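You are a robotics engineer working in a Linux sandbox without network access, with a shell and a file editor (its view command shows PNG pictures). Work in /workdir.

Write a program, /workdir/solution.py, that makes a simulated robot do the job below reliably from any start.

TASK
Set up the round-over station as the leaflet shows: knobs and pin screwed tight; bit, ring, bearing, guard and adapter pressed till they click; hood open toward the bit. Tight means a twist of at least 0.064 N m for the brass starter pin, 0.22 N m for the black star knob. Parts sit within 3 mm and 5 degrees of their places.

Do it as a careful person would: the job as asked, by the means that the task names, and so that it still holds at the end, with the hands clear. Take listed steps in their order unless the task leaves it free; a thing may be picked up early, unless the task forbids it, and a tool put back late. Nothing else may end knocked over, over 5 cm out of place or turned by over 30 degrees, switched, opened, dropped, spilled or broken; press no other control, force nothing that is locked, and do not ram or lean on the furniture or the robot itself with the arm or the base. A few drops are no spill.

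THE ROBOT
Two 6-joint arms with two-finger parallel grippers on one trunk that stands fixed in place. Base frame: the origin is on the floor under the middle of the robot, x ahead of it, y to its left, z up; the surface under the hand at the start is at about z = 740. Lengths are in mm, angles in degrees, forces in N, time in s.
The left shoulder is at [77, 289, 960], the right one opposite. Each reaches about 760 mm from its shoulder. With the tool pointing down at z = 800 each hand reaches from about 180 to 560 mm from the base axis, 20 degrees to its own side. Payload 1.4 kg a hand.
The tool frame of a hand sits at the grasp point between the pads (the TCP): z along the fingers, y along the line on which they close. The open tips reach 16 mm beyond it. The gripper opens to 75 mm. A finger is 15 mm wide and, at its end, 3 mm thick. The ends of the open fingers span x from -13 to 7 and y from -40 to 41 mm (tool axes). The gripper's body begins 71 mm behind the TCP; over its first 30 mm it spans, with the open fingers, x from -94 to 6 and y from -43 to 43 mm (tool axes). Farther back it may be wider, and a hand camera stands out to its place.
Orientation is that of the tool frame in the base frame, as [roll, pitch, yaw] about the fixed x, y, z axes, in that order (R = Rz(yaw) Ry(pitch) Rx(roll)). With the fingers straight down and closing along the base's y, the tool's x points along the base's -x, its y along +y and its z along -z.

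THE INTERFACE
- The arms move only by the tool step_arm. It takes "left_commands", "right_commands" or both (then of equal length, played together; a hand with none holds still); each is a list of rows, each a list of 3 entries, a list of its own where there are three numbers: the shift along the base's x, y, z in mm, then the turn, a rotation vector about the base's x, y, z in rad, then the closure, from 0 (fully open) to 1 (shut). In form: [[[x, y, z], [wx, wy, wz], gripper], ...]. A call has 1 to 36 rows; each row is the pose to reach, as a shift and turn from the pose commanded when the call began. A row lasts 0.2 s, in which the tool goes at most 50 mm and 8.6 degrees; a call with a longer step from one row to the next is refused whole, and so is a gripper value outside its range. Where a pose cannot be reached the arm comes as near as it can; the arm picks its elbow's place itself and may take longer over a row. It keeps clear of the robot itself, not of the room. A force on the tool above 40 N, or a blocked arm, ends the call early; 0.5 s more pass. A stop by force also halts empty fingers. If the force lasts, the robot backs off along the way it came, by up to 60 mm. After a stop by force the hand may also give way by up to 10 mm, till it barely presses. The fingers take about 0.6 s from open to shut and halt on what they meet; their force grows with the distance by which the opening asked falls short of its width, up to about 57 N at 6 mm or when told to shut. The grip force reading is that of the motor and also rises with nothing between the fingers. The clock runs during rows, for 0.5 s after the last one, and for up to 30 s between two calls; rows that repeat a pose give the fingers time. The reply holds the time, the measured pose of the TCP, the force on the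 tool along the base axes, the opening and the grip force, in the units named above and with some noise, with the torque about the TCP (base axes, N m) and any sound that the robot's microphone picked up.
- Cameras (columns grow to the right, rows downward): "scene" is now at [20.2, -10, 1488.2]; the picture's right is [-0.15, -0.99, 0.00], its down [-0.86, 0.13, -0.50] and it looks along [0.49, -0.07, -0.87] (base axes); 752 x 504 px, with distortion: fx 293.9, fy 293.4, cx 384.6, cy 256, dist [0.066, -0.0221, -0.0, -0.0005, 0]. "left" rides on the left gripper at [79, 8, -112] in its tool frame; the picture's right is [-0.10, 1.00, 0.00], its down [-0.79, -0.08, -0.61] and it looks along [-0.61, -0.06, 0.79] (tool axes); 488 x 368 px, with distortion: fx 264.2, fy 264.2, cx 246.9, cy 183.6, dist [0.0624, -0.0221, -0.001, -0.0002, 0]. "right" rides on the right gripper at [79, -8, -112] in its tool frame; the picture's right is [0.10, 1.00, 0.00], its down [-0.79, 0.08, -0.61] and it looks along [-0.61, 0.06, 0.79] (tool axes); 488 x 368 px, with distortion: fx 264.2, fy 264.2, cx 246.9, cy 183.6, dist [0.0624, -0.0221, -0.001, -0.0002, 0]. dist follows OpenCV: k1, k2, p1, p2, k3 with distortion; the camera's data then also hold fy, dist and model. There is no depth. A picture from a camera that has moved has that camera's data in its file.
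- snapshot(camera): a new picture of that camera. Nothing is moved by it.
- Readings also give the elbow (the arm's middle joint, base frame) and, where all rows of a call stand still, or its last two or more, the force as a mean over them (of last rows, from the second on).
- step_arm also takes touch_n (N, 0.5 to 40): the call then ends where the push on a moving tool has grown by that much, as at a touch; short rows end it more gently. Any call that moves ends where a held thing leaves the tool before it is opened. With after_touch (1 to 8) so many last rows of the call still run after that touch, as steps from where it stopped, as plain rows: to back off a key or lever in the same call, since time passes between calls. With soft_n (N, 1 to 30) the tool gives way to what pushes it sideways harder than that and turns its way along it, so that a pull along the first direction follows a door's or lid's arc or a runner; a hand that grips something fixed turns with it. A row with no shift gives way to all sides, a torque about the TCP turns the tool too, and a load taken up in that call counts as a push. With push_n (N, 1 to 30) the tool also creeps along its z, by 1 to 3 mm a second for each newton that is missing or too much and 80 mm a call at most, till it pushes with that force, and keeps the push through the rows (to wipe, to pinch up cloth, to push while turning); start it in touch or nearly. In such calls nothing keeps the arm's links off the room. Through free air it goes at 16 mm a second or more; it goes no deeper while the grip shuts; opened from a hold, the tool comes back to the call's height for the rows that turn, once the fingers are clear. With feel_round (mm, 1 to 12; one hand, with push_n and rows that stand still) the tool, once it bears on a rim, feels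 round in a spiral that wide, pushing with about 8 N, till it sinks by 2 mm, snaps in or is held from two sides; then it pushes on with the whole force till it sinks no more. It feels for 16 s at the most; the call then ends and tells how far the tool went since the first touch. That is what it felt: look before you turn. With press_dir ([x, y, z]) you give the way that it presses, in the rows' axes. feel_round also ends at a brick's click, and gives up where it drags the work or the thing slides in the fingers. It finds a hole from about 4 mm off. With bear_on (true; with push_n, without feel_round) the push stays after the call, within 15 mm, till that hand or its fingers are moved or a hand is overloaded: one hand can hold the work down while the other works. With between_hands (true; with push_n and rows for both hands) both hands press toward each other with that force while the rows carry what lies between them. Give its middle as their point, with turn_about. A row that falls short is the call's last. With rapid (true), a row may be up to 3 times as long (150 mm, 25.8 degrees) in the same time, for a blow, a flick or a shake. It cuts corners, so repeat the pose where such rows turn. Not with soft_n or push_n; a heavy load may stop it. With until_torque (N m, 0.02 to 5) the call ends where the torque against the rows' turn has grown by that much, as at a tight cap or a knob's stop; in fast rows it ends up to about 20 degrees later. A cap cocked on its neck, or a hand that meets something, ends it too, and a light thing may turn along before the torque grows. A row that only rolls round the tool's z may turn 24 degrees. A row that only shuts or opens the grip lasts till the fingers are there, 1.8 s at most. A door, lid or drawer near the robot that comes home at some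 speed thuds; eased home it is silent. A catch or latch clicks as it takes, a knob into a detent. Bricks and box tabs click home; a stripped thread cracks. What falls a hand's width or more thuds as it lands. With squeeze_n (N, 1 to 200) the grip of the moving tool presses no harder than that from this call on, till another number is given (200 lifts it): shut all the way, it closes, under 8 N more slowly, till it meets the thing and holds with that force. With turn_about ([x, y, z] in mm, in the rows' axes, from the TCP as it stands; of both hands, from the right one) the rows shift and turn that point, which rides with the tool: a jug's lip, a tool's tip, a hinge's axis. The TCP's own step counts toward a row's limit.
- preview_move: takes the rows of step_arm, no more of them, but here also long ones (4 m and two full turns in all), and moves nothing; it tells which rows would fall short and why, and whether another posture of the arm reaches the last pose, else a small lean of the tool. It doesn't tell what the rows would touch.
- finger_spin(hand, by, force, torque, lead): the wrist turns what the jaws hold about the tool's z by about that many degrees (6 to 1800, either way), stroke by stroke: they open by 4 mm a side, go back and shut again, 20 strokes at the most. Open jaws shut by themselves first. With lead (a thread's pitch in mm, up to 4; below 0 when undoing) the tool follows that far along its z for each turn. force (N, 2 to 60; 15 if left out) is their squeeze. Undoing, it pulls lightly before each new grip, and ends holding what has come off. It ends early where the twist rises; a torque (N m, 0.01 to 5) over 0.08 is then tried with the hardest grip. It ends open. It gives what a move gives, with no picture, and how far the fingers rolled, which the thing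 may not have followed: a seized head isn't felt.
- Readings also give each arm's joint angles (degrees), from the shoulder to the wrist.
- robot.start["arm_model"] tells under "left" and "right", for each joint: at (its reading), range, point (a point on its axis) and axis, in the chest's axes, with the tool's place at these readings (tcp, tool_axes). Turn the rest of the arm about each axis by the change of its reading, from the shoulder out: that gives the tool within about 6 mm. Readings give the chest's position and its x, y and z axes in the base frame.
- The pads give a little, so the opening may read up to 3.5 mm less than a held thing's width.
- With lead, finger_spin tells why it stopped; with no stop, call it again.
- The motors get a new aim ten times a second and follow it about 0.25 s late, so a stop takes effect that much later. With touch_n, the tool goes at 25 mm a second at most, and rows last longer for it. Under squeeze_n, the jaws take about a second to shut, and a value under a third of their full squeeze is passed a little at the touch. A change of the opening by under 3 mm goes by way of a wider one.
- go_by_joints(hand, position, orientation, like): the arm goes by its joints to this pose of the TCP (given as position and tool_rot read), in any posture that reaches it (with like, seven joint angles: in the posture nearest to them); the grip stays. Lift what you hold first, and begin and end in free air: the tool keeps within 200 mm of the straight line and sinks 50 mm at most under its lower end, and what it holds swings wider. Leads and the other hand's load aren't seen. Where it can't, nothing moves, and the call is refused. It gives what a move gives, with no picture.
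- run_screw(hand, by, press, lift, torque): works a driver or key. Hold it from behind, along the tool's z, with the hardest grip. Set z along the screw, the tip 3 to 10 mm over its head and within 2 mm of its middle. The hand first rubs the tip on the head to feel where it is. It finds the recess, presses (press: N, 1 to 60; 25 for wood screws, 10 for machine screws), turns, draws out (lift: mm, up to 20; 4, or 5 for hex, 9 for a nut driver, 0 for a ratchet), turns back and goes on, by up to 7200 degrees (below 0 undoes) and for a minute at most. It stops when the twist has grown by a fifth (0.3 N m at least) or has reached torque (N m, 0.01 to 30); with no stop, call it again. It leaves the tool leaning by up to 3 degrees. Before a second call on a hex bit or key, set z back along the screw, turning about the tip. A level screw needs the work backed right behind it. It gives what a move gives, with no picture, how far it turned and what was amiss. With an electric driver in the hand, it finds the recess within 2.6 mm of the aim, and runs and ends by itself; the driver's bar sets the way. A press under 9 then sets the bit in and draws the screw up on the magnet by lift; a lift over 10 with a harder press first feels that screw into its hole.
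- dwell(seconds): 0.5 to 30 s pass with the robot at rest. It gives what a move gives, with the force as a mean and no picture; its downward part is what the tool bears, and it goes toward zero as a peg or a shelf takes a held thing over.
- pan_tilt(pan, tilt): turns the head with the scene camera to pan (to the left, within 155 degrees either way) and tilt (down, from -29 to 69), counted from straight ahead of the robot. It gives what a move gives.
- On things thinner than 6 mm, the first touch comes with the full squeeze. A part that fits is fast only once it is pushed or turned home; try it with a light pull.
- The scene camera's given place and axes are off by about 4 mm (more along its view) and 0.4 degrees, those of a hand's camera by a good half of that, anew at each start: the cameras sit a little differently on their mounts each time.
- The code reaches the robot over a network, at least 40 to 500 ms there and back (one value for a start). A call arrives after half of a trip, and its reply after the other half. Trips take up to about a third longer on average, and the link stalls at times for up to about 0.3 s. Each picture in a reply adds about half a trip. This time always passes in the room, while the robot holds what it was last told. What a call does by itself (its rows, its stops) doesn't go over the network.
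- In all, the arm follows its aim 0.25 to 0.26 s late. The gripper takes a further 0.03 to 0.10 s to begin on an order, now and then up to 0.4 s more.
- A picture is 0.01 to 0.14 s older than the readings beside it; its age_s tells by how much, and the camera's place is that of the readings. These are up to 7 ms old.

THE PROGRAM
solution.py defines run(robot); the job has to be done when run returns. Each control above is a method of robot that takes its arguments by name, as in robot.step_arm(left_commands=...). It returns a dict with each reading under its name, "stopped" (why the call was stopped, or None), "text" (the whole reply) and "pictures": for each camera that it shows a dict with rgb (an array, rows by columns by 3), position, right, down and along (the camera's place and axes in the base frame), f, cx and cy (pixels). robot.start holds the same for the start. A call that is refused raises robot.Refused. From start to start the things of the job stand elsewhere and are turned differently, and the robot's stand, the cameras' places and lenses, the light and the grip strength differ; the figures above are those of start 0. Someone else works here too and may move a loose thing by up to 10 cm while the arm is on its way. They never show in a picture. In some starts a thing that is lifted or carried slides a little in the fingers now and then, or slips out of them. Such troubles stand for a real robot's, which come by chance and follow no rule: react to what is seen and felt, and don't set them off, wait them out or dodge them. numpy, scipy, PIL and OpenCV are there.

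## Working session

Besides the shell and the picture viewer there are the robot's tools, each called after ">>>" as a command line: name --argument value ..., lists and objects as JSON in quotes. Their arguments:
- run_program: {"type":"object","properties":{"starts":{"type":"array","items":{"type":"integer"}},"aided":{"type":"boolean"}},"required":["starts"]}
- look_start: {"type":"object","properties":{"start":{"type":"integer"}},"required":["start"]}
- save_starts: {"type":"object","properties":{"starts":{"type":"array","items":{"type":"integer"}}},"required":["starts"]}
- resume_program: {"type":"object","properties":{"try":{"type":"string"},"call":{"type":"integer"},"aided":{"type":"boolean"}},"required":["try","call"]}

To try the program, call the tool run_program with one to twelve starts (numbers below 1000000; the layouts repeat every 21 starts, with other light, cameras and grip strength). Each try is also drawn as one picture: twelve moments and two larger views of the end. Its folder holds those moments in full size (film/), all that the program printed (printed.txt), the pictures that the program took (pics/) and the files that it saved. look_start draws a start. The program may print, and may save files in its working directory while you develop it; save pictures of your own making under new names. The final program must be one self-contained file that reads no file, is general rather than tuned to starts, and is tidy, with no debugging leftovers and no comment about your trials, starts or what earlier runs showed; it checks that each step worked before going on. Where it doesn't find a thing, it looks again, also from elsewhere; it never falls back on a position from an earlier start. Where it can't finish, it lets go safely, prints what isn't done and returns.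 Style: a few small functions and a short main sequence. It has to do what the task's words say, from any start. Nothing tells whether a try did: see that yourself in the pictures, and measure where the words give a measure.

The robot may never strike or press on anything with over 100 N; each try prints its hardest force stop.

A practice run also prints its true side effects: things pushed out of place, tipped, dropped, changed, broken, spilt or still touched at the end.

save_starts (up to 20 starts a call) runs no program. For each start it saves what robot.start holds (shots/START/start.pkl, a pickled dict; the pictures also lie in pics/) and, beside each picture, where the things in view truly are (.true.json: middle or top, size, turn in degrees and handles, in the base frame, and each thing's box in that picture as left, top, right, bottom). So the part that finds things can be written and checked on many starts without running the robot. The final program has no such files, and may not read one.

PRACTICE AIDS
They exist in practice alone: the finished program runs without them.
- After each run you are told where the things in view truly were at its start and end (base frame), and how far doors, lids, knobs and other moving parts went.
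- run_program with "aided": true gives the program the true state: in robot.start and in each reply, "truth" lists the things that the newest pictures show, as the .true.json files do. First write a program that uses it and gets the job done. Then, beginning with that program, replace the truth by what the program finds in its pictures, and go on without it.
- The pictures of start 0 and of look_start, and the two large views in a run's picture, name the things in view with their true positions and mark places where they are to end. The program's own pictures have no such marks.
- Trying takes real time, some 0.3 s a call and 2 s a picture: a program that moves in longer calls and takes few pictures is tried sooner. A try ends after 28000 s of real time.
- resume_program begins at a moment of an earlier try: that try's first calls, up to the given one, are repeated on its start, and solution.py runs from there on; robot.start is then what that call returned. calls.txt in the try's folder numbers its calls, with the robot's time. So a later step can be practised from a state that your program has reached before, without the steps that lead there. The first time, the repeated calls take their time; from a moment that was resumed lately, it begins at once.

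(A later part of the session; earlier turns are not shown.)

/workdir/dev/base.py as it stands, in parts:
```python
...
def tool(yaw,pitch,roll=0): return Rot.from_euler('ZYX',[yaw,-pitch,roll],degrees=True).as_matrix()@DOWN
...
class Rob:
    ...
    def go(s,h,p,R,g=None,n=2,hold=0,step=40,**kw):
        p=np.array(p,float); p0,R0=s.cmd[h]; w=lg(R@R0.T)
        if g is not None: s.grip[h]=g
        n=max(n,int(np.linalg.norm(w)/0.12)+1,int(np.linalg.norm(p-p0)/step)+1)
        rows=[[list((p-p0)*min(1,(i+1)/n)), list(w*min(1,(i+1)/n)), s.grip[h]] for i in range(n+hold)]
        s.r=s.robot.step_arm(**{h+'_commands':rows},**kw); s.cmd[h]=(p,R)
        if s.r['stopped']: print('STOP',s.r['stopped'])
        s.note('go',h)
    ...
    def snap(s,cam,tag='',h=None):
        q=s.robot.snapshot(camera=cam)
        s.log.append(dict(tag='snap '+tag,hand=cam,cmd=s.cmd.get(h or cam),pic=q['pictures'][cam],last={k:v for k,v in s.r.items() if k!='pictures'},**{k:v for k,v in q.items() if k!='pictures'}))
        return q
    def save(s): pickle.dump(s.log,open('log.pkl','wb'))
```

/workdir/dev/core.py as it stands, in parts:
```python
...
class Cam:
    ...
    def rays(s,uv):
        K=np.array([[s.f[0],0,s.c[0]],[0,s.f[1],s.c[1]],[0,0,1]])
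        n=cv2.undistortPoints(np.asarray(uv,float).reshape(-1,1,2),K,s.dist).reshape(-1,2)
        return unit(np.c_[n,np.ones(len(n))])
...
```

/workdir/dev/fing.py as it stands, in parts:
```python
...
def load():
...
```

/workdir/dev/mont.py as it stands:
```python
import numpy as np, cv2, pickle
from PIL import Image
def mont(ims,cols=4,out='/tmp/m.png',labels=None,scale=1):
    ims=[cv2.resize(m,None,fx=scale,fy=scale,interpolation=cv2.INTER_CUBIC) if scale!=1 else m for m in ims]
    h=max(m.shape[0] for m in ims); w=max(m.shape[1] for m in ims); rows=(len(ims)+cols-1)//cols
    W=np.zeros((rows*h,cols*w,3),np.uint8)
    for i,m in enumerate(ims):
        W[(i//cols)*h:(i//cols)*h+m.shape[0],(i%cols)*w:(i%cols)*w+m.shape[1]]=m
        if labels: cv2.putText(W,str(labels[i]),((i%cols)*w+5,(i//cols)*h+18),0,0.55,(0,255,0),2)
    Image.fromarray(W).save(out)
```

```bash
cd /workdir; ls runs/006_start3; python3 -c "
import pickle,numpy as np
import matplotlib; matplotlib.use('Agg'); import matplotlib.pyplot as plt
" 2>&1 | tail -1; python3 -c "
import pickle,numpy as np
np.set_printoptions(precision=2,suppress=True,linewidth=200,floatmode='fixed',sign=' ')
R=pickle.load(open('runs/006_start3/rec.pkl','rb'))
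for r in R[:44]: print(r[0][:7].ljust(7),r[1][0],r[2],r[3],r[4].round(1))
"
```

```text
calls.txt
film
film.png
pics
printed.txt
rec.pkl
solution.py
ModuleNotFoundError: No module named 'matplotlib'
arrive  l 6.4 [-0.12  0.79 -1.20 -0.47  0.34 -0.85] [-7.40  2.20 -0.50]
arrive  l 7.4 [-0.12  0.70 -1.05 -0.15  0.16 -0.57] [-5.30  1.60 -0.10]
arrive  l 8.5 [-0.12  0.76 -1.14 -0.01  0.15 -0.57] [-5.20  1.50  0.00]
arrive  l 9.6 [-0.12  0.74 -1.11 -0.02  0.15 -0.56] [-5.10  1.50  0.00]
arrive  l 10.7 [-0.13  0.73 -1.09 -0.03  0.15 -0.57] [-5.10  1.40  0.00]
arrive  l 11.8 [-0.12  0.71 -1.06 -0.04  0.15 -0.57] [-5.00  1.40  0.00]
arrive  l 12.8 [-0.12  0.71 -1.06 -0.04  0.15 -0.57] [-5.00  1.40  0.00]
arrive  l 13.9 [-0.12  0.68 -1.02 -0.06  0.15 -0.57] [-4.90  1.30  0.00]
arrive  l 15.0 [-0.11  0.66 -0.99 -0.07  0.16 -0.56] [-4.80  1.30  0.00]
arrive  l 16.1 [-0.11  0.66 -0.99 -0.07  0.16 -0.56] [-4.80  1.30  0.00]
arrive  l 17.2 [-0.11  0.66 -0.99 -0.07  0.16 -0.56] [-4.80  1.30  0.00]
down20  l 18.8 [-0.13  0.56 -0.37 -0.48  0.15 -0.57] [-3.50  0.20  2.00]
down20  l 19.8 [-0.10  0.59 -0.55 -0.14  0.15 -0.55] [-3.00  0.10  1.70]
down20  l 20.9 [-0.09  0.52 -0.43 -0.29  0.16 -0.54] [-3.00  0.20  1.60]
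down20  l 22.0 [-0.10  0.52 -0.47 -0.24  0.15 -0.55] [-3.10  0.20  1.40]
down20  l 23.1 [-0.09  0.52 -0.50 -0.21  0.16 -0.54] [-3.10  0.30  1.30]
down20  l 24.2 [-0.10  0.53 -0.54 -0.18  0.16 -0.54] [-3.20  0.30  1.20]
down20  l 25.2 [-0.08  0.49 -0.48 -0.20  0.16 -0.53] [-3.00  0.30  1.20]
x-2     l 26.2 [-0.03  0.13 -0.17 -0.25  0.23 -0.39] [-2.10  0.10 -0.10]
x-2     l 27.3 [-0.03  0.17 -0.25 -0.20  0.23 -0.39] [-2.30  0.20 -0.20]
x-2     l 28.4 [-0.04  0.17 -0.29 -0.17  0.23 -0.40] [-2.40  0.20 -0.30]
x-2     l 29.5 [-0.03  0.10 -0.17 -0.32  0.23 -0.39] [-2.40  0.30 -0.40]
x-2     l 30.6 [-0.03  0.09 -0.18 -0.30  0.23 -0.39] [-2.40  0.30 -0.50]
y-2     l 31.5 [ 0.03  0.25 -0.32 -0.02  0.29 -0.25] [-1.60  0.20  0.30]
y-2     l 32.6 [ 0.03  0.22 -0.27 -0.04  0.29 -0.25] [-1.50  0.10  0.30]
y-2     l 33.7 [ 0.03  0.20 -0.24 -0.05  0.29 -0.24] [-1.40  0.10  0.30]
y-2     l 34.8 [ 0.02  0.20 -0.21 -0.08  0.29 -0.25] [-1.40  0.00  0.40]
y-2     l 35.9 [ 0.03  0.18 -0.19 -0.09  0.29 -0.25] [-1.30  0.00  0.40]
dither  l 39.5 [ 0.10 -0.25 -0.30 -0.05  0.12 -0.01] [-1.80  1.90 -3.50]
dither  l 40.5 [ 0.10 -0.25 -0.30 -0.05  0.12 -0.01] [-1.80  1.90 -3.50]
dither  l 41.7 [ 0.09 -0.27 -0.24 -0.09  0.11 -0.01] [-1.70  1.80 -3.40]
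dither  l 42.8 [ 0.09 -0.26 -0.23 -0.11  0.11 -0.01] [-1.70  1.80 -3.30]
dither  l 43.9 [ 0.09 -0.25 -0.23 -0.12  0.11 -0.01] [-1.70  1.80 -3.20]
slowdow l 48.4 [ 0.05  0.13  0.31 -0.84  0.09 -0.05] [-0.90  0.80  1.70]
slowdow l 49.5 [ 0.05  0.17  0.21 -0.68  0.09 -0.05] [-0.80  0.70  1.70]
slowdow l 50.6 [ 0.05  0.16  0.21 -0.66  0.09 -0.05] [-0.80  0.70  1.60]
slowdow l 51.7 [ 0.05  0.08  0.35 -0.82  0.09 -0.05] [-0.80  0.70  1.50]
slowup  l 56.2 [ 0.01 -0.55  0.19  0.46  0.06 -0.08] [ 1.30 -1.20 -2.90]
slowup  l 57.3 [-0.06 -0.56  0.28  0.28  0.08 -0.05] [ 0.80 -1.50 -2.70]
slowup  l 58.4 [-0.06 -0.57  0.35  0.22  0.08 -0.05] [ 0.90 -1.60 -2.50]
slowup  l 59.5 [-0.06 -0.49  0.20  0.38  0.07 -0.05] [ 0.90 -1.60 -2.40]
byjoint l 60.3 [-0.05 -0.40 -0.11  2.11  0.01 -0.29] [ 5.70 -5.00 -1.40]
byjoint l 61.4 [-0.08 -0.32 -0.20  0.61 -0.06 -0.34] [ 0.40 -1.20 -2.90]
byjoint l 62.5 [-0.07 -0.32 -0.14  0.56 -0.06 -0.33] [ 0.50 -1.20 -2.70]
```

```bash
cd /workdir; python3 -c "
import pickle,numpy as np,itertools
np.set_printoptions(precision=2,suppress=True,linewidth=200,floatmode='fixed',sign=' ')
for s in (19,5):
  R=pickle.load(open('runs/006_start%d/rec.pkl'%s,'rb')); print(s)
  for k,g in itertools.groupby(R,lambda r:r[0]):
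    g=list(g); f=lambda v:' '.join('%5.1f'%x for x in v)
    print(k[:7].ljust(7),g[0][1][0],'|',f(g[0][4]),'|',f(g[1][4]),'|',f(g[-1][4]),'|',g[1][3])
"
```

```text
19
arrive  l |  -4.6   1.3   1.0 |  -2.8  -0.2   0.8 |  -2.2  -0.3   0.6 | [-0.13  0.28 -0.20 -0.38  0.06 -0.76]
down20  l |  -2.1   0.9   2.5 |  -1.8   0.3   1.8 |  -1.8   0.3   1.5 | [ 0.00  0.43 -0.25 -0.27  0.15 -0.54]
x-2     l |  -1.2  -0.8   1.0 |  -1.5  -0.3   0.4 |  -1.6  -0.1   0.2 | [-0.07  0.10 -0.02 -0.28  0.07 -0.52]
y-2     l |  -2.0   1.0   0.2 |  -1.9   0.9   0.3 |  -1.8   0.5   0.4 | [ 0.04  0.30 -0.39 -0.11  0.20 -0.24]
dither  l |  -0.4   0.9   0.4 |  -0.4   0.9   0.4 |  -0.6   1.0   0.3 | [ 0.07  0.14 -0.11 -0.13  0.07  0.15]
slowdow l |  -0.4   1.0   2.0 |  -0.6   0.6   1.6 |  -0.6   0.3   1.4 | [ 0.02  0.33 -0.16 -0.16  0.05  0.11]
slowup  l |   0.1  -0.3  -2.6 |   0.1  -0.4  -2.4 |   0.6  -0.4  -1.8 | [-0.02 -0.21 -0.26  0.58  0.07  0.16]
byjoint l |   4.9  -4.1  -1.1 |  -0.1  -0.3  -2.4 |   0.1  -0.4  -2.1 | [-0.05  0.00 -0.62  0.81 -0.07 -0.13]
arrive  l |   2.9  -0.7   1.6 |   1.5  -0.2   1.1 |   1.7  -0.2   0.9 | [ 0.00  0.13  0.05  0.24  0.13  0.41]
down20  l |  -0.4  -0.8   2.5 |  -0.1  -0.8   2.3 |  -0.5  -0.5   1.7 | [-0.12  0.19  0.24 -0.42  0.05  0.27]
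x-2     l |  -0.9  -0.2  -0.4 |  -1.1  -0.1  -0.8 |  -1.3  -0.1  -0.8 | [-0.07 -0.21  0.15 -0.34  0.00  0.32]
y-2     l |  -1.6   0.7  -0.8 |  -1.6   0.7  -0.7 |  -1.6   0.6  -0.6 | [ 0.07 -0.07 -0.07 -0.26  0.12  0.46]
dither  l |   1.7  -1.2   1.7 |   1.8  -1.2   1.7 |   1.8  -1.2   1.6 | [-0.15  0.09  0.26  0.04 -0.08 -0.14]
slowdow l |   0.1   0.1   2.1 |  -0.6  -0.3   1.5 |  -0.8  -0.2   1.4 | [-0.07 -0.01  0.39 -0.69 -0.09 -0.17]
slowup  l |   0.0  -0.3  -3.7 |   0.1  -0.3  -3.5 |   0.1  -0.2  -3.0 | [-0.06 -0.61  0.16  0.13 -0.09 -0.16]
byjoint l |   6.2  -2.1  -3.1 |   0.2  -0.9  -2.4 |   0.3  -0.9  -2.2 | [-0.13 -0.40  0.08  0.10 -0.15 -0.43]
arrive  r |  -5.2  -0.8   0.4 |  -3.6   0.1   0.2 |  -3.1   0.3   0.1 | [-0.08  0.23 -0.21 -0.50  0.46 -0.35]
down20  r |  -1.8   0.3   0.9 |  -1.2   0.5   1.3 |  -1.5   0.4   0.3 | [ 0.03  0.04  0.33 -0.66  0.39 -0.25]
x-2     r |  -1.8   0.2  -1.1 |  -1.8   0.2  -1.1 |  -1.9   0.1  -1.3 | [ 0.03 -0.27  0.33 -0.65  0.49 -0.07]
y-2     r |  -2.7  -0.6  -3.0 |  -2.7  -0.7  -2.9 |  -2.7  -0.8  -2.8 | [ 0.00 -0.33  0.04 -0.50  0.30 -0.27]
dither  r |  -2.2  -0.8  -1.0 |  -2.2  -0.8  -0.9 |  -2.0  -0.6  -0.7 | [-0.08  0.07 -0.25 -0.23 -0.03 -0.08]
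slowdow r |  -1.2  -0.5   2.3 |  -1.2  -0.5   2.1 |  -1.3  -0.6   1.9 | [-0.04  0.32  0.03 -0.55 -0.01 -0.04]
slowup  r |   1.1   1.2  -2.8 |   1.0   1.2  -2.6 |   1.3   1.4  -2.1 | [-0.05 -0.40 -0.02  0.62 -0.03 -0.04]
byjoint r |   5.7   4.1  -1.1 |   0.7   0.7  -2.5 |   0.9   0.8  -2.1 | [-0.01 -0.20 -0.32  0.72  0.03  0.08]
arrive  r |   2.5   1.1   1.9 |   2.1   0.9   2.0 |   1.8   0.6   1.5 | [-0.05  0.24  0.09  0.30  0.18  0.26]
down20  r |  -1.9   0.7   2.6 |  -1.6   0.8   2.4 |  -2.0   0.8   1.6 | [-0.10  0.34  0.01 -0.53  0.17  0.29]
x-2     r |  -2.2  -0.3  -0.1 |  -2.2  -0.3  -0.1 |  -2.3  -0.4  -0.1 | [ 0.06  0.02 -0.07 -0.43  0.21  0.34]
y-2     r |  -1.9   0.3  -0.4 |  -1.8   0.2  -0.4 |  -1.8   0.1  -0.4 | [ 0.00 -0.10  0.06 -0.45  0.17  0.09]
dither  r |   0.8  -0.7   0.0 |   0.8  -0.4   0.0 |   0.7  -0.4   0.0 | [ 0.10 -0.06  0.10  0.07  0.09  0.01]
slowdow r |  -1.1  -0.1   2.0 |  -1.1  -0.2   1.8 |  -1.3  -0.2   1.6 | [ 0.02  0.23  0.06 -0.48  0.03  0.02]
slowup  r |   0.3  -0.2  -3.5 |   0.4  -0.2  -3.3 |   0.6  -0.2  -3.0 | [ 0.08 -0.44 -0.06  0.42  0.11 -0.02]
byjoint r |   6.1  -0.1  -2.8 |   0.5  -0.5  -2.2 |   0.7  -0.4  -1.9 | [ 0.11 -0.20 -0.19  0.40  0.14  0.21]
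5
arrive  l |  -3.7   1.6   2.8 |  -2.4   0.9   2.4 |  -2.0   0.8   2.6 | [ 0.14  0.16  0.47 -1.32  0.49 -0.52]
down20  l |  -3.4  -0.3   2.2 |  -2.5  -0.6   1.9 |  -2.7  -0.5   1.5 | [-0.06  0.22  0.19 -0.80  0.33 -0.61]
x-2     l |  -2.7   0.8  -0.6 |  -2.5   0.8  -0.8 |  -2.6   0.9  -0.9 | [ 0.09 -0.08  0.10 -0.71  0.45 -0.38]
y-2     l |  -1.2   0.8   0.8 |  -1.3   0.7   0.9 |  -1.3   0.5   0.8 | [ 0.18  0.09  0.16 -0.64  0.52 -0.21]
dither  l |   0.3   1.2   0.3 |   0.3   1.3   0.2 |   0.2   1.5   0.0 | [ 0.10  0.12 -0.16  0.03 -0.18 -0.18]
slowdow l |  -1.8   0.7   1.5 |  -1.7   0.6   1.5 |  -1.8   0.6   1.3 | [-0.11  0.35 -0.17 -0.39 -0.18 -0.20]
slowup  l |   0.1  -1.4  -3.2 |   0.1  -1.4  -3.0 |   0.2  -1.2  -2.7 | [-0.18 -0.33 -0.25  0.77 -0.23 -0.25]
byjoint l |   5.5  -4.7  -1.3 |   0.4  -0.9  -2.6 |   0.6  -0.9  -2.3 | [-0.12 -0.18 -0.37  0.74 -0.29 -0.38]
arrive  l |   2.1   0.2   2.6 |   1.8   0.7   2.7 |   2.2   0.7   2.7 | [ 0.11  0.47 -0.13  0.38  0.17  0.81]
down20  l |  -0.6   0.4   3.6 |  -0.3   0.3   3.3 |  -0.7   0.7   2.7 | [ 0.01  0.34  0.23 -0.56  0.12  0.70]
x-2     l |  -2.5   1.0  -0.6 |  -2.3   0.9  -0.7 |  -2.4   1.0  -0.6 | [ 0.04 -0.02 -0.15 -0.32  0.08  0.72]
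y-2     l |  -2.4   2.1  -0.8 |  -2.3   2.0  -0.7 |  -1.9   1.9  -0.5 | [ 0.18  0.10 -0.35 -0.15  0.09  0.86]
dither  l |  -0.9  -0.6  -0.1 |  -1.3  -0.6  -0.3 |  -1.4  -0.6  -0.3 | [-0.09  0.14 -0.31  0.06 -0.02 -0.19]
slowdow l |  -0.6  -0.1   1.7 |  -0.6   0.0   1.5 |  -0.7   0.0   1.4 | [-0.00  0.27 -0.08 -0.19 -0.04 -0.20]
slowup  l |   0.2  -0.1  -3.5 |   0.0   0.0  -3.3 |   0.2  -0.1  -3.0 | [ 0.01 -0.29 -0.32  0.61 -0.03 -0.19]
byjoint l |   6.5  -1.2  -3.3 |   0.9  -0.6  -2.4 |   1.1  -0.6  -2.2 | [-0.06 -0.25 -0.16  0.50 -0.09 -0.45]
arrive  r |  -4.1  -1.7   1.4 |  -2.7  -0.6   1.3 |  -1.7  -0.9   1.2 | [ 0.09  0.41 -0.29 -0.40  0.54 -0.38]
down20  r |  -2.5   0.4   3.0 |  -2.0   0.8   3.0 |  -2.2   0.4   2.3 | [-0.00  0.51 -0.13 -0.37  0.53 -0.36]
x-2     r |  -0.7   0.8   1.2 |  -0.5   1.0   1.2 |  -0.7   0.9   0.8 | [ 0.06  0.08  0.15 -0.22  0.50 -0.22]
y-2     r |  -1.9   0.4  -0.9 |  -1.8   0.4  -0.9 |  -1.9   0.3  -1.0 | [ 0.02 -0.05 -0.07 -0.17  0.45 -0.35]
dither  r |  -0.3  -0.4   0.5 |  -0.3  -0.4   0.5 |  -0.3  -0.4   0.5 | [ 0.01  0.14 -0.11 -0.03 -0.04 -0.08]
slowdow r |   0.0  -0.3   2.1 |   0.1  -0.2   2.0 |   0.0  -0.3   1.7 | [ 0.02  0.21  0.14 -0.36 -0.03 -0.07]
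slowup  r |  -0.7   0.0  -2.9 |  -0.7   0.0  -2.7 |  -0.5   0.1  -2.4 | [-0.05 -0.21 -0.29  0.40 -0.02 -0.05]
byjoint r |   5.4   3.6  -1.4 |   0.6   0.2  -2.8 |   0.8   0.3  -2.5 | [ 0.03 -0.30 -0.18  0.48  0.01  0.02]
arrive  r |   2.1   0.9   2.4 |   0.3   0.3   2.2 |   0.6   0.4   2.2 | [ 0.08  0.48 -0.27  0.24  0.48  0.68]
down20  r |   0.2   0.9   2.4 |   0.6   1.1   2.0 |   0.3   1.1   1.5 | [-0.04  0.04  0.42 -0.42  0.39  0.55]
x-2     r |  -0.8   0.0  -0.6 |  -0.8   0.0  -0.6 |  -0.9   0.0  -0.5 | [ 0.07 -0.31  0.37 -0.52  0.35  0.55]
y-2     r |  -0.9   0.9  -0.7 |  -0.9   0.9  -0.7 |  -1.0   0.8  -0.7 | [-0.05 -0.32  0.36 -0.51  0.31  0.34]
dither  r |   1.1   0.5  -0.8 |   1.2   0.6  -0.7 |   1.4   0.6  -0.5 | [-0.10 -0.24  0.24  0.09 -0.13 -0.10]
slowdow r |   0.0  -0.5   1.8 |   0.1  -0.5   1.7 |   0.1  -0.5   1.6 | [ 0.04  0.06  0.32 -0.49 -0.10 -0.06]
slowup  r |  -0.4  -0.3  -2.0 |  -0.5  -0.3  -2.0 |  -0.5  -0.3  -1.8 | [-0.00 -0.07 -0.37  0.43 -0.12 -0.10]
byjoint r |   5.9  -0.2  -3.2 |   0.1  -0.9  -2.6 |   0.3  -0.8  -2.3 | [ 0.08 -0.24 -0.22  0.35 -0.06  0.18]
```

```bash
cd /workdir/dev; cat > exp4.py <<'EOF'
def run(robot):
    b=Rob(robot)
    b.go('right',[250,-440,1000],tool(0,0)); b.go('left',[250,440,1000],tool(0,0))
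    b.r=robot.pan_tilt(pan=0,tilt=60); b.snap('scene','over')
    b.go('right',[360,-280,960],tool(0,10),hold=3); b.snap('right','over')
    b.go('left',[360,230,960],tool(0,10),hold=3); b.snap('left','over')
    b.save()
EOF
cat base.py exp4.py > ../solution.py
```

```text
(no output)
```

>>> run_program --starts '[0,1,2,3,5,7,12,15]' --aided true

```text
start 0: the program ran to its end; ended at 12 s after 8 calls; force stops 0; side effects: none; picture: runs/007_start0/film.png
truly, at the start (base frame, mm): aluminium fence middle [552.0, -369.0, 769.0], turned 4.0 degrees; grey dust hood middle [360.0, -235.0, 767.0], turned -78.0 degrees; yellow featherboard middle [523.0, 307.0, 786.0], turned -83.0 degrees; yellow featherboard middle [533.0, 225.0, 786.0], turned -83.0 degrees; yellow round-over bit middle [334.0, 290.0, 769.0], turned -83.0 degrees; red insert ring middle [452.0, 297.0, 769.0], turned -83.0 degrees; guide bearing middle [346.0, 195.0, 767.0], turned -83.0 degrees; brass starter pin middle [340.0, 242.0, 769.0], turned -83.0 degrees; orange bit guard middle [463.0, 218.0, 777.0], turned -83.0 degrees; blue hose adapter middle [605.0, -148.0, 762.0], turned -111.0 degrees; black star knob middle [388.0, 289.0, 786.0], turned -83.0 degrees; black star knob middle [398.0, 209.0, 786.0], turned -83.0 degrees; drilled bit holder middle [435.0, 254.0, 763.0], turned -83.0 degrees; brown slat middle [513.0, 407.0, 760.0], turned 0.0 degrees; red slat middle [513.0, 440.0, 760.0], turned 0.0 degrees
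truly, at the end (base frame, mm): aluminium fence middle [552.0, -369.0, 769.0], turned 4.0 degrees; grey dust hood middle [360.0, -235.0, 767.0], turned -78.0 degrees; yellow featherboard middle [523.0, 307.0, 786.0], turned -83.0 degrees; yellow featherboard middle [533.0, 225.0, 786.0], turned -83.0 degrees; yellow round-over bit middle [334.0, 290.0, 769.0], turned -83.0 degrees; red insert ring middle [452.0, 297.0, 769.0], turned -83.0 degrees; guide bearing middle [346.0, 195.0, 767.0], turned -83.0 degrees; brass starter pin middle [340.0, 242.0, 769.0], turned -83.0 degrees; orange bit guard middle [463.0, 218.0, 777.0], turned -83.0 degrees; blue hose adapter middle [605.0, -148.0, 762.0], turned -111.0 degrees; black star knob middle [388.0, 289.0, 786.0], turned -83.0 degrees; black star knob middle [398.0, 209.0, 786.0], turned -83.0 degrees; drilled bit holder middle [435.0, 254.0, 763.0], turned -83.0 degrees; brown slat middle [513.0, 407.0, 760.0], turned 0.0 degrees; red slat middle [513.0, 440.0, 760.0], turned 0.0 degrees; cream slat middle [513.0, 473.0, 760.0], turned 0.0 degrees

start 1: the program ran to its end; ended at 11 s after 8 calls; force stops 0; side effects: none; picture: runs/007_start1/film.png
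truly, at the start (base frame, mm): aluminium fence middle [460.0, -452.0, 769.0], turned -6.0 degrees; grey dust hood middle [294.0, -234.0, 767.0], turned -96.0 degrees; yellow featherboard middle [515.0, 197.0, 786.0], turned -94.0 degrees; yellow featherboard middle [510.0, 116.0, 786.0], turned -94.0 degrees; yellow round-over bit middle [326.0, 217.0, 769.0], turned -94.0 degrees; red insert ring middle [444.0, 201.0, 769.0], turned -94.0 degrees; guide bearing middle [320.0, 121.0, 767.0], turned -94.0 degrees; brass starter pin middle [323.0, 169.0, 769.0], turned -94.0 degrees; orange bit guard middle [440.0, 121.0, 777.0], turned -94.0 degrees; blue hose adapter middle [547.0, -343.0, 762.0], turned -118.0 degrees; black star knob middle [380.0, 205.0, 786.0], turned -94.0 degrees; black star knob middle [374.0, 125.0, 786.0], turned -94.0 degrees; drilled bit holder middle [419.0, 163.0, 763.0], turned -94.0 degrees; brown slat middle [513.0, 307.0, 760.0], turned 0.0 degrees; red slat middle [513.0, 340.0, 760.0], turned 0.0 degrees
truly, at the end (base frame, mm): aluminium fence middle [460.0, -452.0, 769.0], turned -6.0 degrees; grey dust hood middle [294.0, -234.0, 767.0], turned -96.0 degrees; yellow featherboard middle [515.0, 197.0, 786.0], turned -94.0 degrees; yellow featherboard middle [510.0, 116.0, 786.0], turned -94.0 degrees; yellow round-over bit middle [326.0, 217.0, 769.0], turned -94.0 degrees; red insert ring middle [444.0, 201.0, 769.0], turned -94.0 degrees; guide bearing middle [320.0, 121.0, 767.0], turned -94.0 degrees; brass starter pin middle [323.0, 169.0, 769.0], turned -94.0 degrees; orange bit guard middle [440.0, 121.0, 777.0], turned -94.0 degrees; blue hose adapter middle [547.0, -343.0, 762.0], turned -118.0 degrees; black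 star knob middle [380.0, 205.0, 786.0], turned -94.0 degrees; black star knob middle [374.0, 125.0, 786.0], turned -94.0 degrees; drilled bit holder middle [419.0, 163.0, 763.0], turned -94.0 degrees; brown slat middle [513.0, 307.0, 760.0], turned 0.0 degrees; red slat middle [513.0, 340.0, 760.0], turned 0.0 degrees; cream slat middle [513.0, 373.0, 760.0], turned 0.0 degrees

start 2: the program ran to its end; ended at 10 s after 8 calls; force stops 0; side effects: none; picture: runs/007_start2/film.png
truly, at the start (base frame, mm): aluminium fence middle [508.0, -427.0, 769.0], turned -2.0 degrees; grey dust hood middle [359.0, -217.0, 767.0], turned -70.0 degrees; yellow featherboard middle [598.0, 214.0, 786.0], turned -108.0 degrees; yellow featherboard middle [572.0, 136.0, 786.0], turned -108.0 degrees; yellow round-over bit middle [421.0, 280.0, 769.0], turned -108.0 degrees; red insert ring middle [530.0, 236.0, 769.0], turned -108.0 degrees; guide bearing middle [390.0, 189.0, 767.0], turned -108.0 degrees; brass starter pin middle [405.0, 235.0, 769.0], turned -108.0 degrees; orange bit guard middle [506.0, 159.0, 777.0], turned -108.0 degrees; blue hose adapter middle [546.0, -312.0, 762.0], turned -77.0 degrees; black star knob middle [469.0, 256.0, 786.0], turned -108.0 degrees; black star knob middle [444.0, 180.0, 786.0], turned -108.0 degrees; cream slat middle [563.0, 423.0, 760.0], turned 0.0 degrees; red slat middle [563.0, 390.0, 760.0], turned 0.0 degrees; brown slat middle [563.0, 456.0, 760.0], turned 0.0 degrees; brown slat middle [563.0, 357.0, 760.0], turned 0.0 degrees
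truly, at the end (base frame, mm): aluminium fence middle [508.0, -427.0, 769.0], turned -2.0 degrees; grey dust hood middle [359.0, -217.0, 767.0], turned -70.0 degrees; yellow featherboard middle [598.0, 214.0, 786.0], turned -108.0 degrees; yellow featherboard middle [572.0, 136.0, 786.0], turned -108.0 degrees; yellow round-over bit middle [421.0, 280.0, 769.0], turned -108.0 degrees; red insert ring middle [530.0, 236.0, 769.0], turned -108.0 degrees; guide bearing middle [390.0, 189.0, 767.0], turned -108.0 degrees; brass starter pin middle [405.0, 235.0, 769.0], turned -108.0 degrees; orange bit guard middle [506.0, 159.0, 777.0], turned -108.0 degrees; blue hose adapter middle [546.0, -312.0, 762.0], turned -77.0 degrees; black star knob middle [469.0, 256.0, 786.0], turned -108.0 degrees; black star knob middle [444.0, 180.0, 786.0], turned -108.0 degrees; drilled bit holder middle [497.0, 205.0, 763.0], turned -108.0 degrees; brown slat middle [563.0, 357.0, 760.0], turned 0.0 degrees; red slat middle [563.0, 390.0, 760.0], turned 0.0 degrees; cream slat middle [563.0, 423.0, 760.0], turned 0.0 degrees

start 3: the program ran to its end; ended at 10 s after 8 calls; force stops 0; side effects: none; picture: runs/007_start3/film.png
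truly, at the start (base frame, mm): aluminium fence middle [543.0, -368.0, 769.0], turned 2.0 degrees; grey dust hood middle [363.0, -249.0, 767.0], turned -65.0 degrees; yellow featherboard middle [614.0, 259.0, 786.0], turned -110.0 degrees; yellow featherboard middle [585.0, 182.0, 786.0], turned -110.0 degrees; yellow round-over bit middle [438.0, 331.0, 769.0], turned -110.0 degrees; red insert ring middle [546.0, 283.0, 769.0], turned -110.0 degrees; guide bearing middle [405.0, 241.0, 767.0], turned -110.0 degrees; brass starter pin middle [422.0, 286.0, 769.0], turned -110.0 degrees; orange bit guard middle [520.0, 207.0, 777.0], turned -110.0 degrees; blue hose adapter middle [626.0, -182.0, 762.0], turned -63.0 degrees; black star knob middle [486.0, 305.0, 786.0], turned -110.0 degrees; black star knob middle [459.0, 230.0, 786.0], turned -110.0 degrees; red slat middle [513.0, 440.0, 760.0], turned 0.0 degrees; cream slat middle [513.0, 473.0, 760.0], turned 0.0 degrees; brown slat middle [513.0, 407.0, 760.0], turned 0.0 degrees; brown slat middle [513.0, 506.0, 760.0], turned 0.0 degrees
truly, at the end (base frame, mm): aluminium fence middle [543.0, -368.0, 769.0], turned 2.0 degrees; grey dust hood middle [363.0, -249.0, 767.0], turned -65.0 degrees; yellow featherboard middle [614.0, 259.0, 786.0], turned -110.0 degrees; yellow featherboard middle [585.0, 182.0, 786.0], turned -110.0 degrees; yellow round-over bit middle [438.0, 331.0, 769.0], turned -110.0 degrees; red insert ring middle [546.0, 283.0, 769.0], turned -110.0 degrees; guide bearing middle [405.0, 241.0, 767.0], turned -110.0 degrees; brass starter pin middle [422.0, 286.0, 769.0], turned -110.0 degrees; orange bit guard middle [520.0, 207.0, 777.0], turned -110.0 degrees; blue hose adapter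 middle [626.0, -182.0, 762.0], turned -63.0 degrees; black star knob middle [486.0, 305.0, 786.0], turned -110.0 degrees; black star knob middle [459.0, 230.0, 786.0], turned -110.0 degrees; drilled bit holder middle [512.0, 253.0, 763.0], turned -110.0 degrees; brown slat middle [513.0, 407.0, 760.0], turned 0.0 degrees; red slat middle [513.0, 440.0, 760.0], turned 0.0 degrees; cream slat middle [513.0, 473.0, 760.0], turned 0.0 degrees

start 5: the program ran to its end; ended at 10 s after 8 calls; force stops 0; side effects: none; picture: runs/007_start5/film.png
truly, at the start (base frame, mm): aluminium fence middle [394.0, -364.0, 769.0], turned -1.0 degrees; grey dust hood middle [343.0, -217.0, 767.0], turned -114.0 degrees; yellow featherboard middle [529.0, 282.0, 786.0], turned -81.0 degrees; yellow featherboard middle [542.0, 201.0, 786.0], turned -81.0 degrees; yellow round-over bit middle [341.0, 259.0, 769.0], turned -81.0 degrees; red insert ring middle [459.0, 270.0, 769.0], turned -81.0 degrees; guide bearing middle [356.0, 165.0, 767.0], turned -81.0 degrees; brass starter pin middle [348.0, 212.0, 769.0], turned -81.0 degrees; orange bit guard middle [472.0, 191.0, 777.0], turned -81.0 degrees; blue hose adapter middle [586.0, -214.0, 762.0], turned -120.0 degrees; black star knob middle [395.0, 260.0, 786.0], turned -81.0 degrees; black star knob middle [408.0, 181.0, 786.0], turned -81.0 degrees; red slat middle [513.0, 440.0, 760.0], turned 0.0 degrees; brown slat middle [513.0, 407.0, 760.0], turned 0.0 degrees; cream slat middle [513.0, 473.0, 760.0], turned 0.0 degrees; brown slat middle [513.0, 506.0, 760.0], turned 0.0 degrees
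truly, at the end (base frame, mm): aluminium fence middle [394.0, -364.0, 769.0], turned -1.0 degrees; grey dust hood middle [343.0, -217.0, 767.0], turned -114.0 degrees; yellow featherboard middle [529.0, 282.0, 786.0], turned -81.0 degrees; yellow featherboard middle [542.0, 201.0, 786.0], turned -81.0 degrees; yellow round-over bit middle [341.0, 259.0, 769.0], turned -81.0 degrees; red insert ring middle [459.0, 270.0, 769.0], turned -81.0 degrees; guide bearing middle [356.0, 165.0, 767.0], turned -81.0 degrees; brass starter pin middle [348.0, 212.0, 769.0], turned -81.0 degrees; orange bit guard middle [472.0, 191.0, 777.0], turned -81.0 degrees; blue hose adapter middle [586.0, -214.0, 762.0], turned -120.0 degrees; black star knob middle [395.0, 260.0, 786.0], turned -81.0 degrees; black star knob middle [408.0, 181.0, 786.0], turned -81.0 degrees; drilled bit holder middle [443.0, 227.0, 763.0], turned -81.0 degrees; brown slat middle [513.0, 407.0, 760.0], turned 0.0 degrees; red slat middle [513.0, 440.0, 760.0], turned 0.0 degrees; cream slat middle [513.0, 473.0, 760.0], turned 0.0 degrees

start 7: the program ran to its end; ended at 11 s after 8 calls; force stops 0; side effects: none; picture: runs/007_start7/film.png
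truly, at the start (base frame, mm): aluminium fence middle [447.0, -455.0, 769.0], turned 2.0 degrees; grey dust hood middle [284.0, -233.0, 767.0], turned -82.0 degrees; yellow featherboard middle [573.0, 216.0, 786.0], turned -88.0 degrees; yellow featherboard middle [576.0, 134.0, 786.0], turned -88.0 degrees; yellow round-over bit middle [384.0, 216.0, 769.0], turned -88.0 degrees; red insert ring middle [502.0, 212.0, 769.0], turned -88.0 degrees; guide bearing middle [387.0, 120.0, 767.0], turned -88.0 degrees; brass starter pin middle [385.0, 168.0, 769.0], turned -88.0 degrees; orange bit guard middle [506.0, 132.0, 777.0], turned -88.0 degrees; blue hose adapter middle [581.0, -327.0, 762.0], turned -56.0 degrees; black star knob middle [438.0, 210.0, 786.0], turned -88.0 degrees; black star knob middle [441.0, 130.0, 786.0], turned -88.0 degrees; brown slat middle [513.0, 406.0, 760.0], turned 0.0 degrees; cream slat middle [513.0, 373.0, 760.0], turned 0.0 degrees; red slat middle [513.0, 439.0, 760.0], turned 0.0 degrees; red slat middle [513.0, 340.0, 760.0], turned 0.0 degrees
truly, at the end (base frame, mm): aluminium fence middle [447.0, -455.0, 769.0], turned 2.0 degrees; grey dust hood middle [284.0, -233.0, 767.0], turned -82.0 degrees; yellow featherboard middle [573.0, 216.0, 786.0], turned -88.0 degrees; yellow featherboard middle [576.0, 134.0, 786.0], turned -88.0 degrees; yellow round-over bit middle [384.0, 216.0, 769.0], turned -88.0 degrees; red insert ring middle [502.0, 212.0, 769.0], turned -88.0 degrees; guide bearing middle [387.0, 120.0, 767.0], turned -88.0 degrees; brass starter pin middle [385.0, 168.0, 769.0], turned -88.0 degrees; orange bit guard middle [506.0, 132.0, 777.0], turned -88.0 degrees; blue hose adapter middle [581.0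, -327.0, 762.0], turned -56.0 degrees; black star knob middle [438.0, 210.0, 786.0], turned -88.0 degrees; black star knob middle [441.0, 130.0, 786.0], turned -88.0 degrees; drilled bit holder middle [481.0, 172.0, 763.0], turned -88.0 degrees; brown slat middle [513.0, 307.0, 760.0], turned 0.0 degrees; red slat middle [513.0, 340.0, 760.0], turned 0.0 degrees; cream slat middle [513.0, 373.0, 760.0], turned 0.0 degrees

start 12: the program ran to its end; ended at 11 s after 8 calls; force stops 0; side effects: none; picture: runs/007_start12/film.png
truly, at the start (base frame, mm): aluminium fence middle [488.0, -303.0, 769.0], turned -5.0 degrees; grey dust hood middle [459.0, -186.0, 767.0], turned -88.0 degrees; yellow featherboard middle [614.0, 339.0, 786.0], turned -93.0 degrees; yellow featherboard middle [609.0, 257.0, 786.0], turned -93.0 degrees; yellow round-over bit middle [425.0, 356.0, 769.0], turned -93.0 degrees; red insert ring middle [542.0, 342.0, 769.0], turned -93.0 degrees; guide bearing middle [420.0, 260.0, 767.0], turned -93.0 degrees; brass starter pin middle [422.0, 308.0, 769.0], turned -93.0 degrees; orange bit guard middle [539.0, 262.0, 777.0], turned -93.0 degrees; blue hose adapter middle [531.0, -182.0, 762.0], turned -85.0 degrees; black star knob middle [478.0, 345.0, 786.0], turned -93.0 degrees; black star knob middle [474.0, 265.0, 786.0], turned -93.0 degrees; brown slat middle [563.0, 457.0, 760.0], turned 0.0 degrees; red slat middle [563.0, 490.0, 760.0], turned 0.0 degrees; cream slat middle [563.0, 523.0, 760.0], turned 0.0 degrees; brown slat middle [563.0, 556.0, 760.0], turned 0.0 degrees
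truly, at the end (base frame, mm): aluminium fence middle [488.0, -303.0, 769.0], turned -5.0 degrees; grey dust hood middle [459.0, -186.0, 767.0], turned -88.0 degrees; yellow featherboard middle [614.0, 339.0, 786.0], turned -93.0 degrees; yellow featherboard middle [609.0, 257.0, 786.0], turned -93.0 degrees; yellow round-over bit middle [425.0, 356.0, 769.0], turned -93.0 degrees; red insert ring middle [542.0, 342.0, 769.0], turned -93.0 degrees; guide bearing middle [420.0, 260.0, 767.0], turned -93.0 degrees; brass starter pin middle [422.0, 308.0, 769.0], turned -93.0 degrees; orange bit guard middle [539.0, 262.0, 777.0], turned -93.0 degrees; blue hose adapter middle [531.0, -182.0, 762.0], turned -85.0 degrees; black star knob middle [478.0, 345.0, 786.0], turned -93.0 degrees; black star knob middle [474.0, 265.0, 786.0], turned -93.0 degrees; drilled bit holder middle [518.0, 303.0, 763.0], turned -93.0 degrees; brown slat middle [563.0, 457.0, 760.0], turned 0.0 degrees; red slat middle [563.0, 490.0, 760.0], turned 0.0 degrees; cream slat middle [563.0, 523.0, 760.0], turned 0.0 degrees

start 15: the program ran to its end; ended at 11 s after 8 calls; force stops 0; side effects: none; picture: runs/007_start15/film.png
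truly, at the start (base frame, mm): aluminium fence middle [526.0, -481.0, 769.0], turned 1.0 degrees; grey dust hood middle [312.0, -231.0, 767.0], turned -93.0 degrees; yellow featherboard middle [596.0, 186.0, 786.0], turned -85.0 degrees; yellow featherboard middle [603.0, 104.0, 786.0], turned -85.0 degrees; yellow round-over bit middle [407.0, 177.0, 769.0], turned -85.0 degrees; red insert ring middle [525.0, 179.0, 769.0], turned -85.0 degrees; guide bearing middle [415.0, 81.0, 767.0], turned -85.0 degrees; brass starter pin middle [411.0, 129.0, 769.0], turned -85.0 degrees; orange bit guard middle [533.0, 99.0, 777.0], turned -85.0 degrees; blue hose adapter middle [562.0, -346.0, 762.0], turned -58.0 degrees; black star knob middle [461.0, 174.0, 786.0], turned -85.0 degrees; black star knob middle [468.0, 94.0, 786.0], turned -85.0 degrees; brown slat middle [513.0, 406.0, 760.0], turned 0.0 degrees; cream slat middle [513.0, 373.0, 760.0], turned 0.0 degrees; red slat middle [513.0, 439.0, 760.0], turned 0.0 degrees; red slat middle [513.0, 340.0, 760.0], turned 0.0 degrees
truly, at the end (base frame, mm): aluminium fence middle [526.0, -481.0, 769.0], turned 1.0 degrees; grey dust hood middle [312.0, -231.0, 767.0], turned -93.0 degrees; yellow featherboard middle [596.0, 186.0, 786.0], turned -85.0 degrees; yellow featherboard middle [603.0, 104.0, 786.0], turned -85.0 degrees; yellow round-over bit middle [407.0, 177.0, 769.0], turned -85.0 degrees; red insert ring middle [525.0, 179.0, 769.0], turned -85.0 degrees; guide bearing middle [415.0, 81.0, 767.0], turned -85.0 degrees; brass starter pin middle [411.0, 129.0, 769.0], turned -85.0 degrees; orange bit guard middle [533.0, 99.0, 777.0], turned -85.0 degrees; blue hose adapter middle [562.0, -346.0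, 762.0], turned -58.0 degrees; black star knob middle [461.0, 174.0, 786.0], turned -85.0 degrees; black star knob middle [468.0, 94.0, 786.0], turned -85.0 degrees; brown slat middle [513.0, 307.0, 760.0], turned 0.0 degrees; red slat middle [513.0, 340.0, 760.0], turned 0.0 degrees; drilled bit holder middle [506.0, 137.0, 763.0], turned -85.0 degrees; cream slat middle [513.0, 373.0, 760.0], turned 0.0 degrees
```

```bash
cd /workdir/dev; python3 -c "
from mont import *
S=(0,1,2,3,5,7,12,15,)
ims=[]
for s in S:
    L=pickle.load(open('../runs/007_start%d/log.pkl'%s,'rb'))
    ims.append([l['pic']['rgb'] for l in L if 'pic' in l][0][90:370,200:620])
mont(ims,3,'/tmp/m.png',S,1.5)
"
```

```text
(no output)
```

View /tmp/m.png

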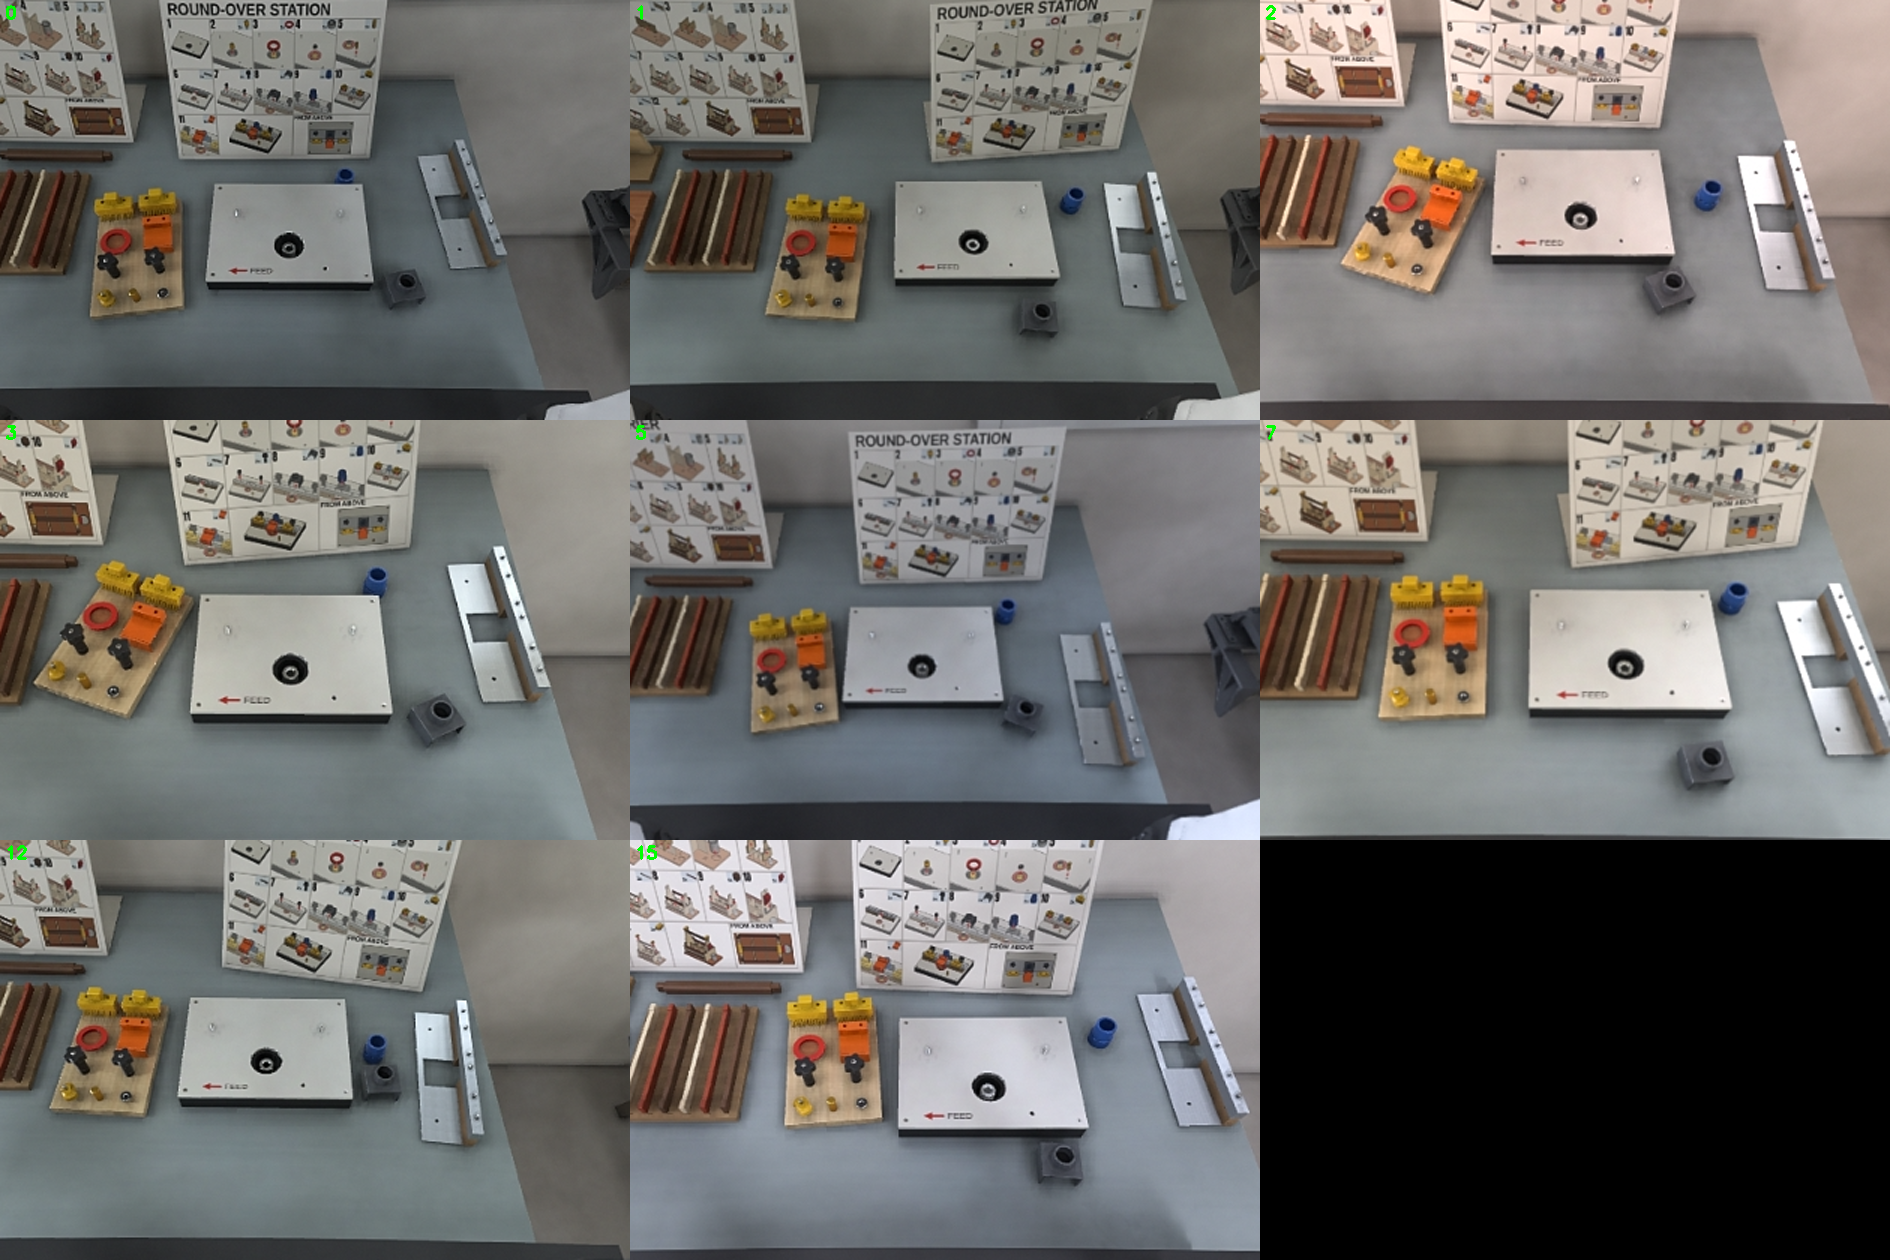

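```bash
cd /workdir/dev; sed -i 's/^ZS=.*/ZS=[16,8,-9,-26,-44,-50,-58]/; s/^F=dict.*/F=dict(xf=[4.6,6.3,6.2,6.2,6.2,6,6],xb=[-3.2,-11.4,-25,-40,-55,-60,-68],yi=[0,0,0,1,2,2,3],yo=[2.3,3.3,6,12.5,19.6,22,24])/' fing.py; python3 fing2.py | tail -7; python3 - <<'EOF'
import sys; sys.path.insert(0,'/workdir/dev')
from core import *; import pickle
np.set_printoptions(precision=0,suppress=True)
# leaflet corners read off the overview montage (x1.5, crop origin 200,90)
C={0:[(178,158),(370,158),(163,0)],1:[(931-630,162),(1128-630,152)],2:[(1450-1260,122),(1661-1260,127)],3:[(184,564-420),(411,549-420)],5:[(860-630,583-420),(1042-630,579-420),(849-630,432-420),(1067-630,427-420)],7:[(1572-1260,567-420),(1791-1260,545-420)],12:[(222,966-840),(423,991-840)],15:[(855-630,987-840),(1073-630,995-840)]}
for s,c in C.items():
    L=pickle.load(open('/workdir/runs/007_start%d/log.pkl'%s,'rb')); cam=Cam([l['pic'] for l in L if 'pic' in l][0])
    r=cam.rays(np.array(c)/1.5+(200,90))@cam.T[:3,:3].T; o=cam.T[:3,3]; P=o+r*((740-o[2])/r[:,2:])
    print(s,P[:2,:2].ravel(),np.linalg.norm(P[0]-P[1]).round())
    if s==5:
        w=np.linalg.norm(P[0]-P[1]); k=w/np.linalg.norm(P[2]-P[3]); print('top',o+(P[2]-o)*k,o+(P[3]-o)*k)
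EOF
```

```text
xf [5.07 6.25 5.   6.41 6.17 6.49 6.  ]
xb [ -4.01 -12.47 -25.65 -42.79 -55.93 -60.   -68.  ]
yi [0.04 0.05 0.27 1.79 2.05 2.   3.  ]
yo [ 2.95  3.55  7.34 12.49 20.38 22.37 24.  ]
left mean [ 0.29 -0.14  0.44  0.01  0.    0.  ] sd [1.31 1.27 2.47 0.07 0.1  0.14]
right mean [ 0.39 -0.24 -0.1  -0.    0.07  0.06] sd [1.01 1.04 2.5  0.09 0.08 0.12]
[-0.2 -1.4 -0.2  0.  -0.   0. ] [-0.1   0.18  2.39  0.    0.01  0.  ]
0 [ 686.  219.  686. -205.] 425.0
1 [ 680.  -55.  705. -499.] 445.0
2 [ 754.  177.  740. -251.] 428.0
3 [ 676.  169.  712. -248.] 418.0
5 [ 682.  108.  693. -312.] 421.0
top [831. 111. 999.] [ 843. -309.  999.]
7 [ 671.  -66.  721. -477.] 414.0
12 [ 759.  119.  688. -302.] 427.0
15 [ 691.  104.  669. -325.] 430.0
```

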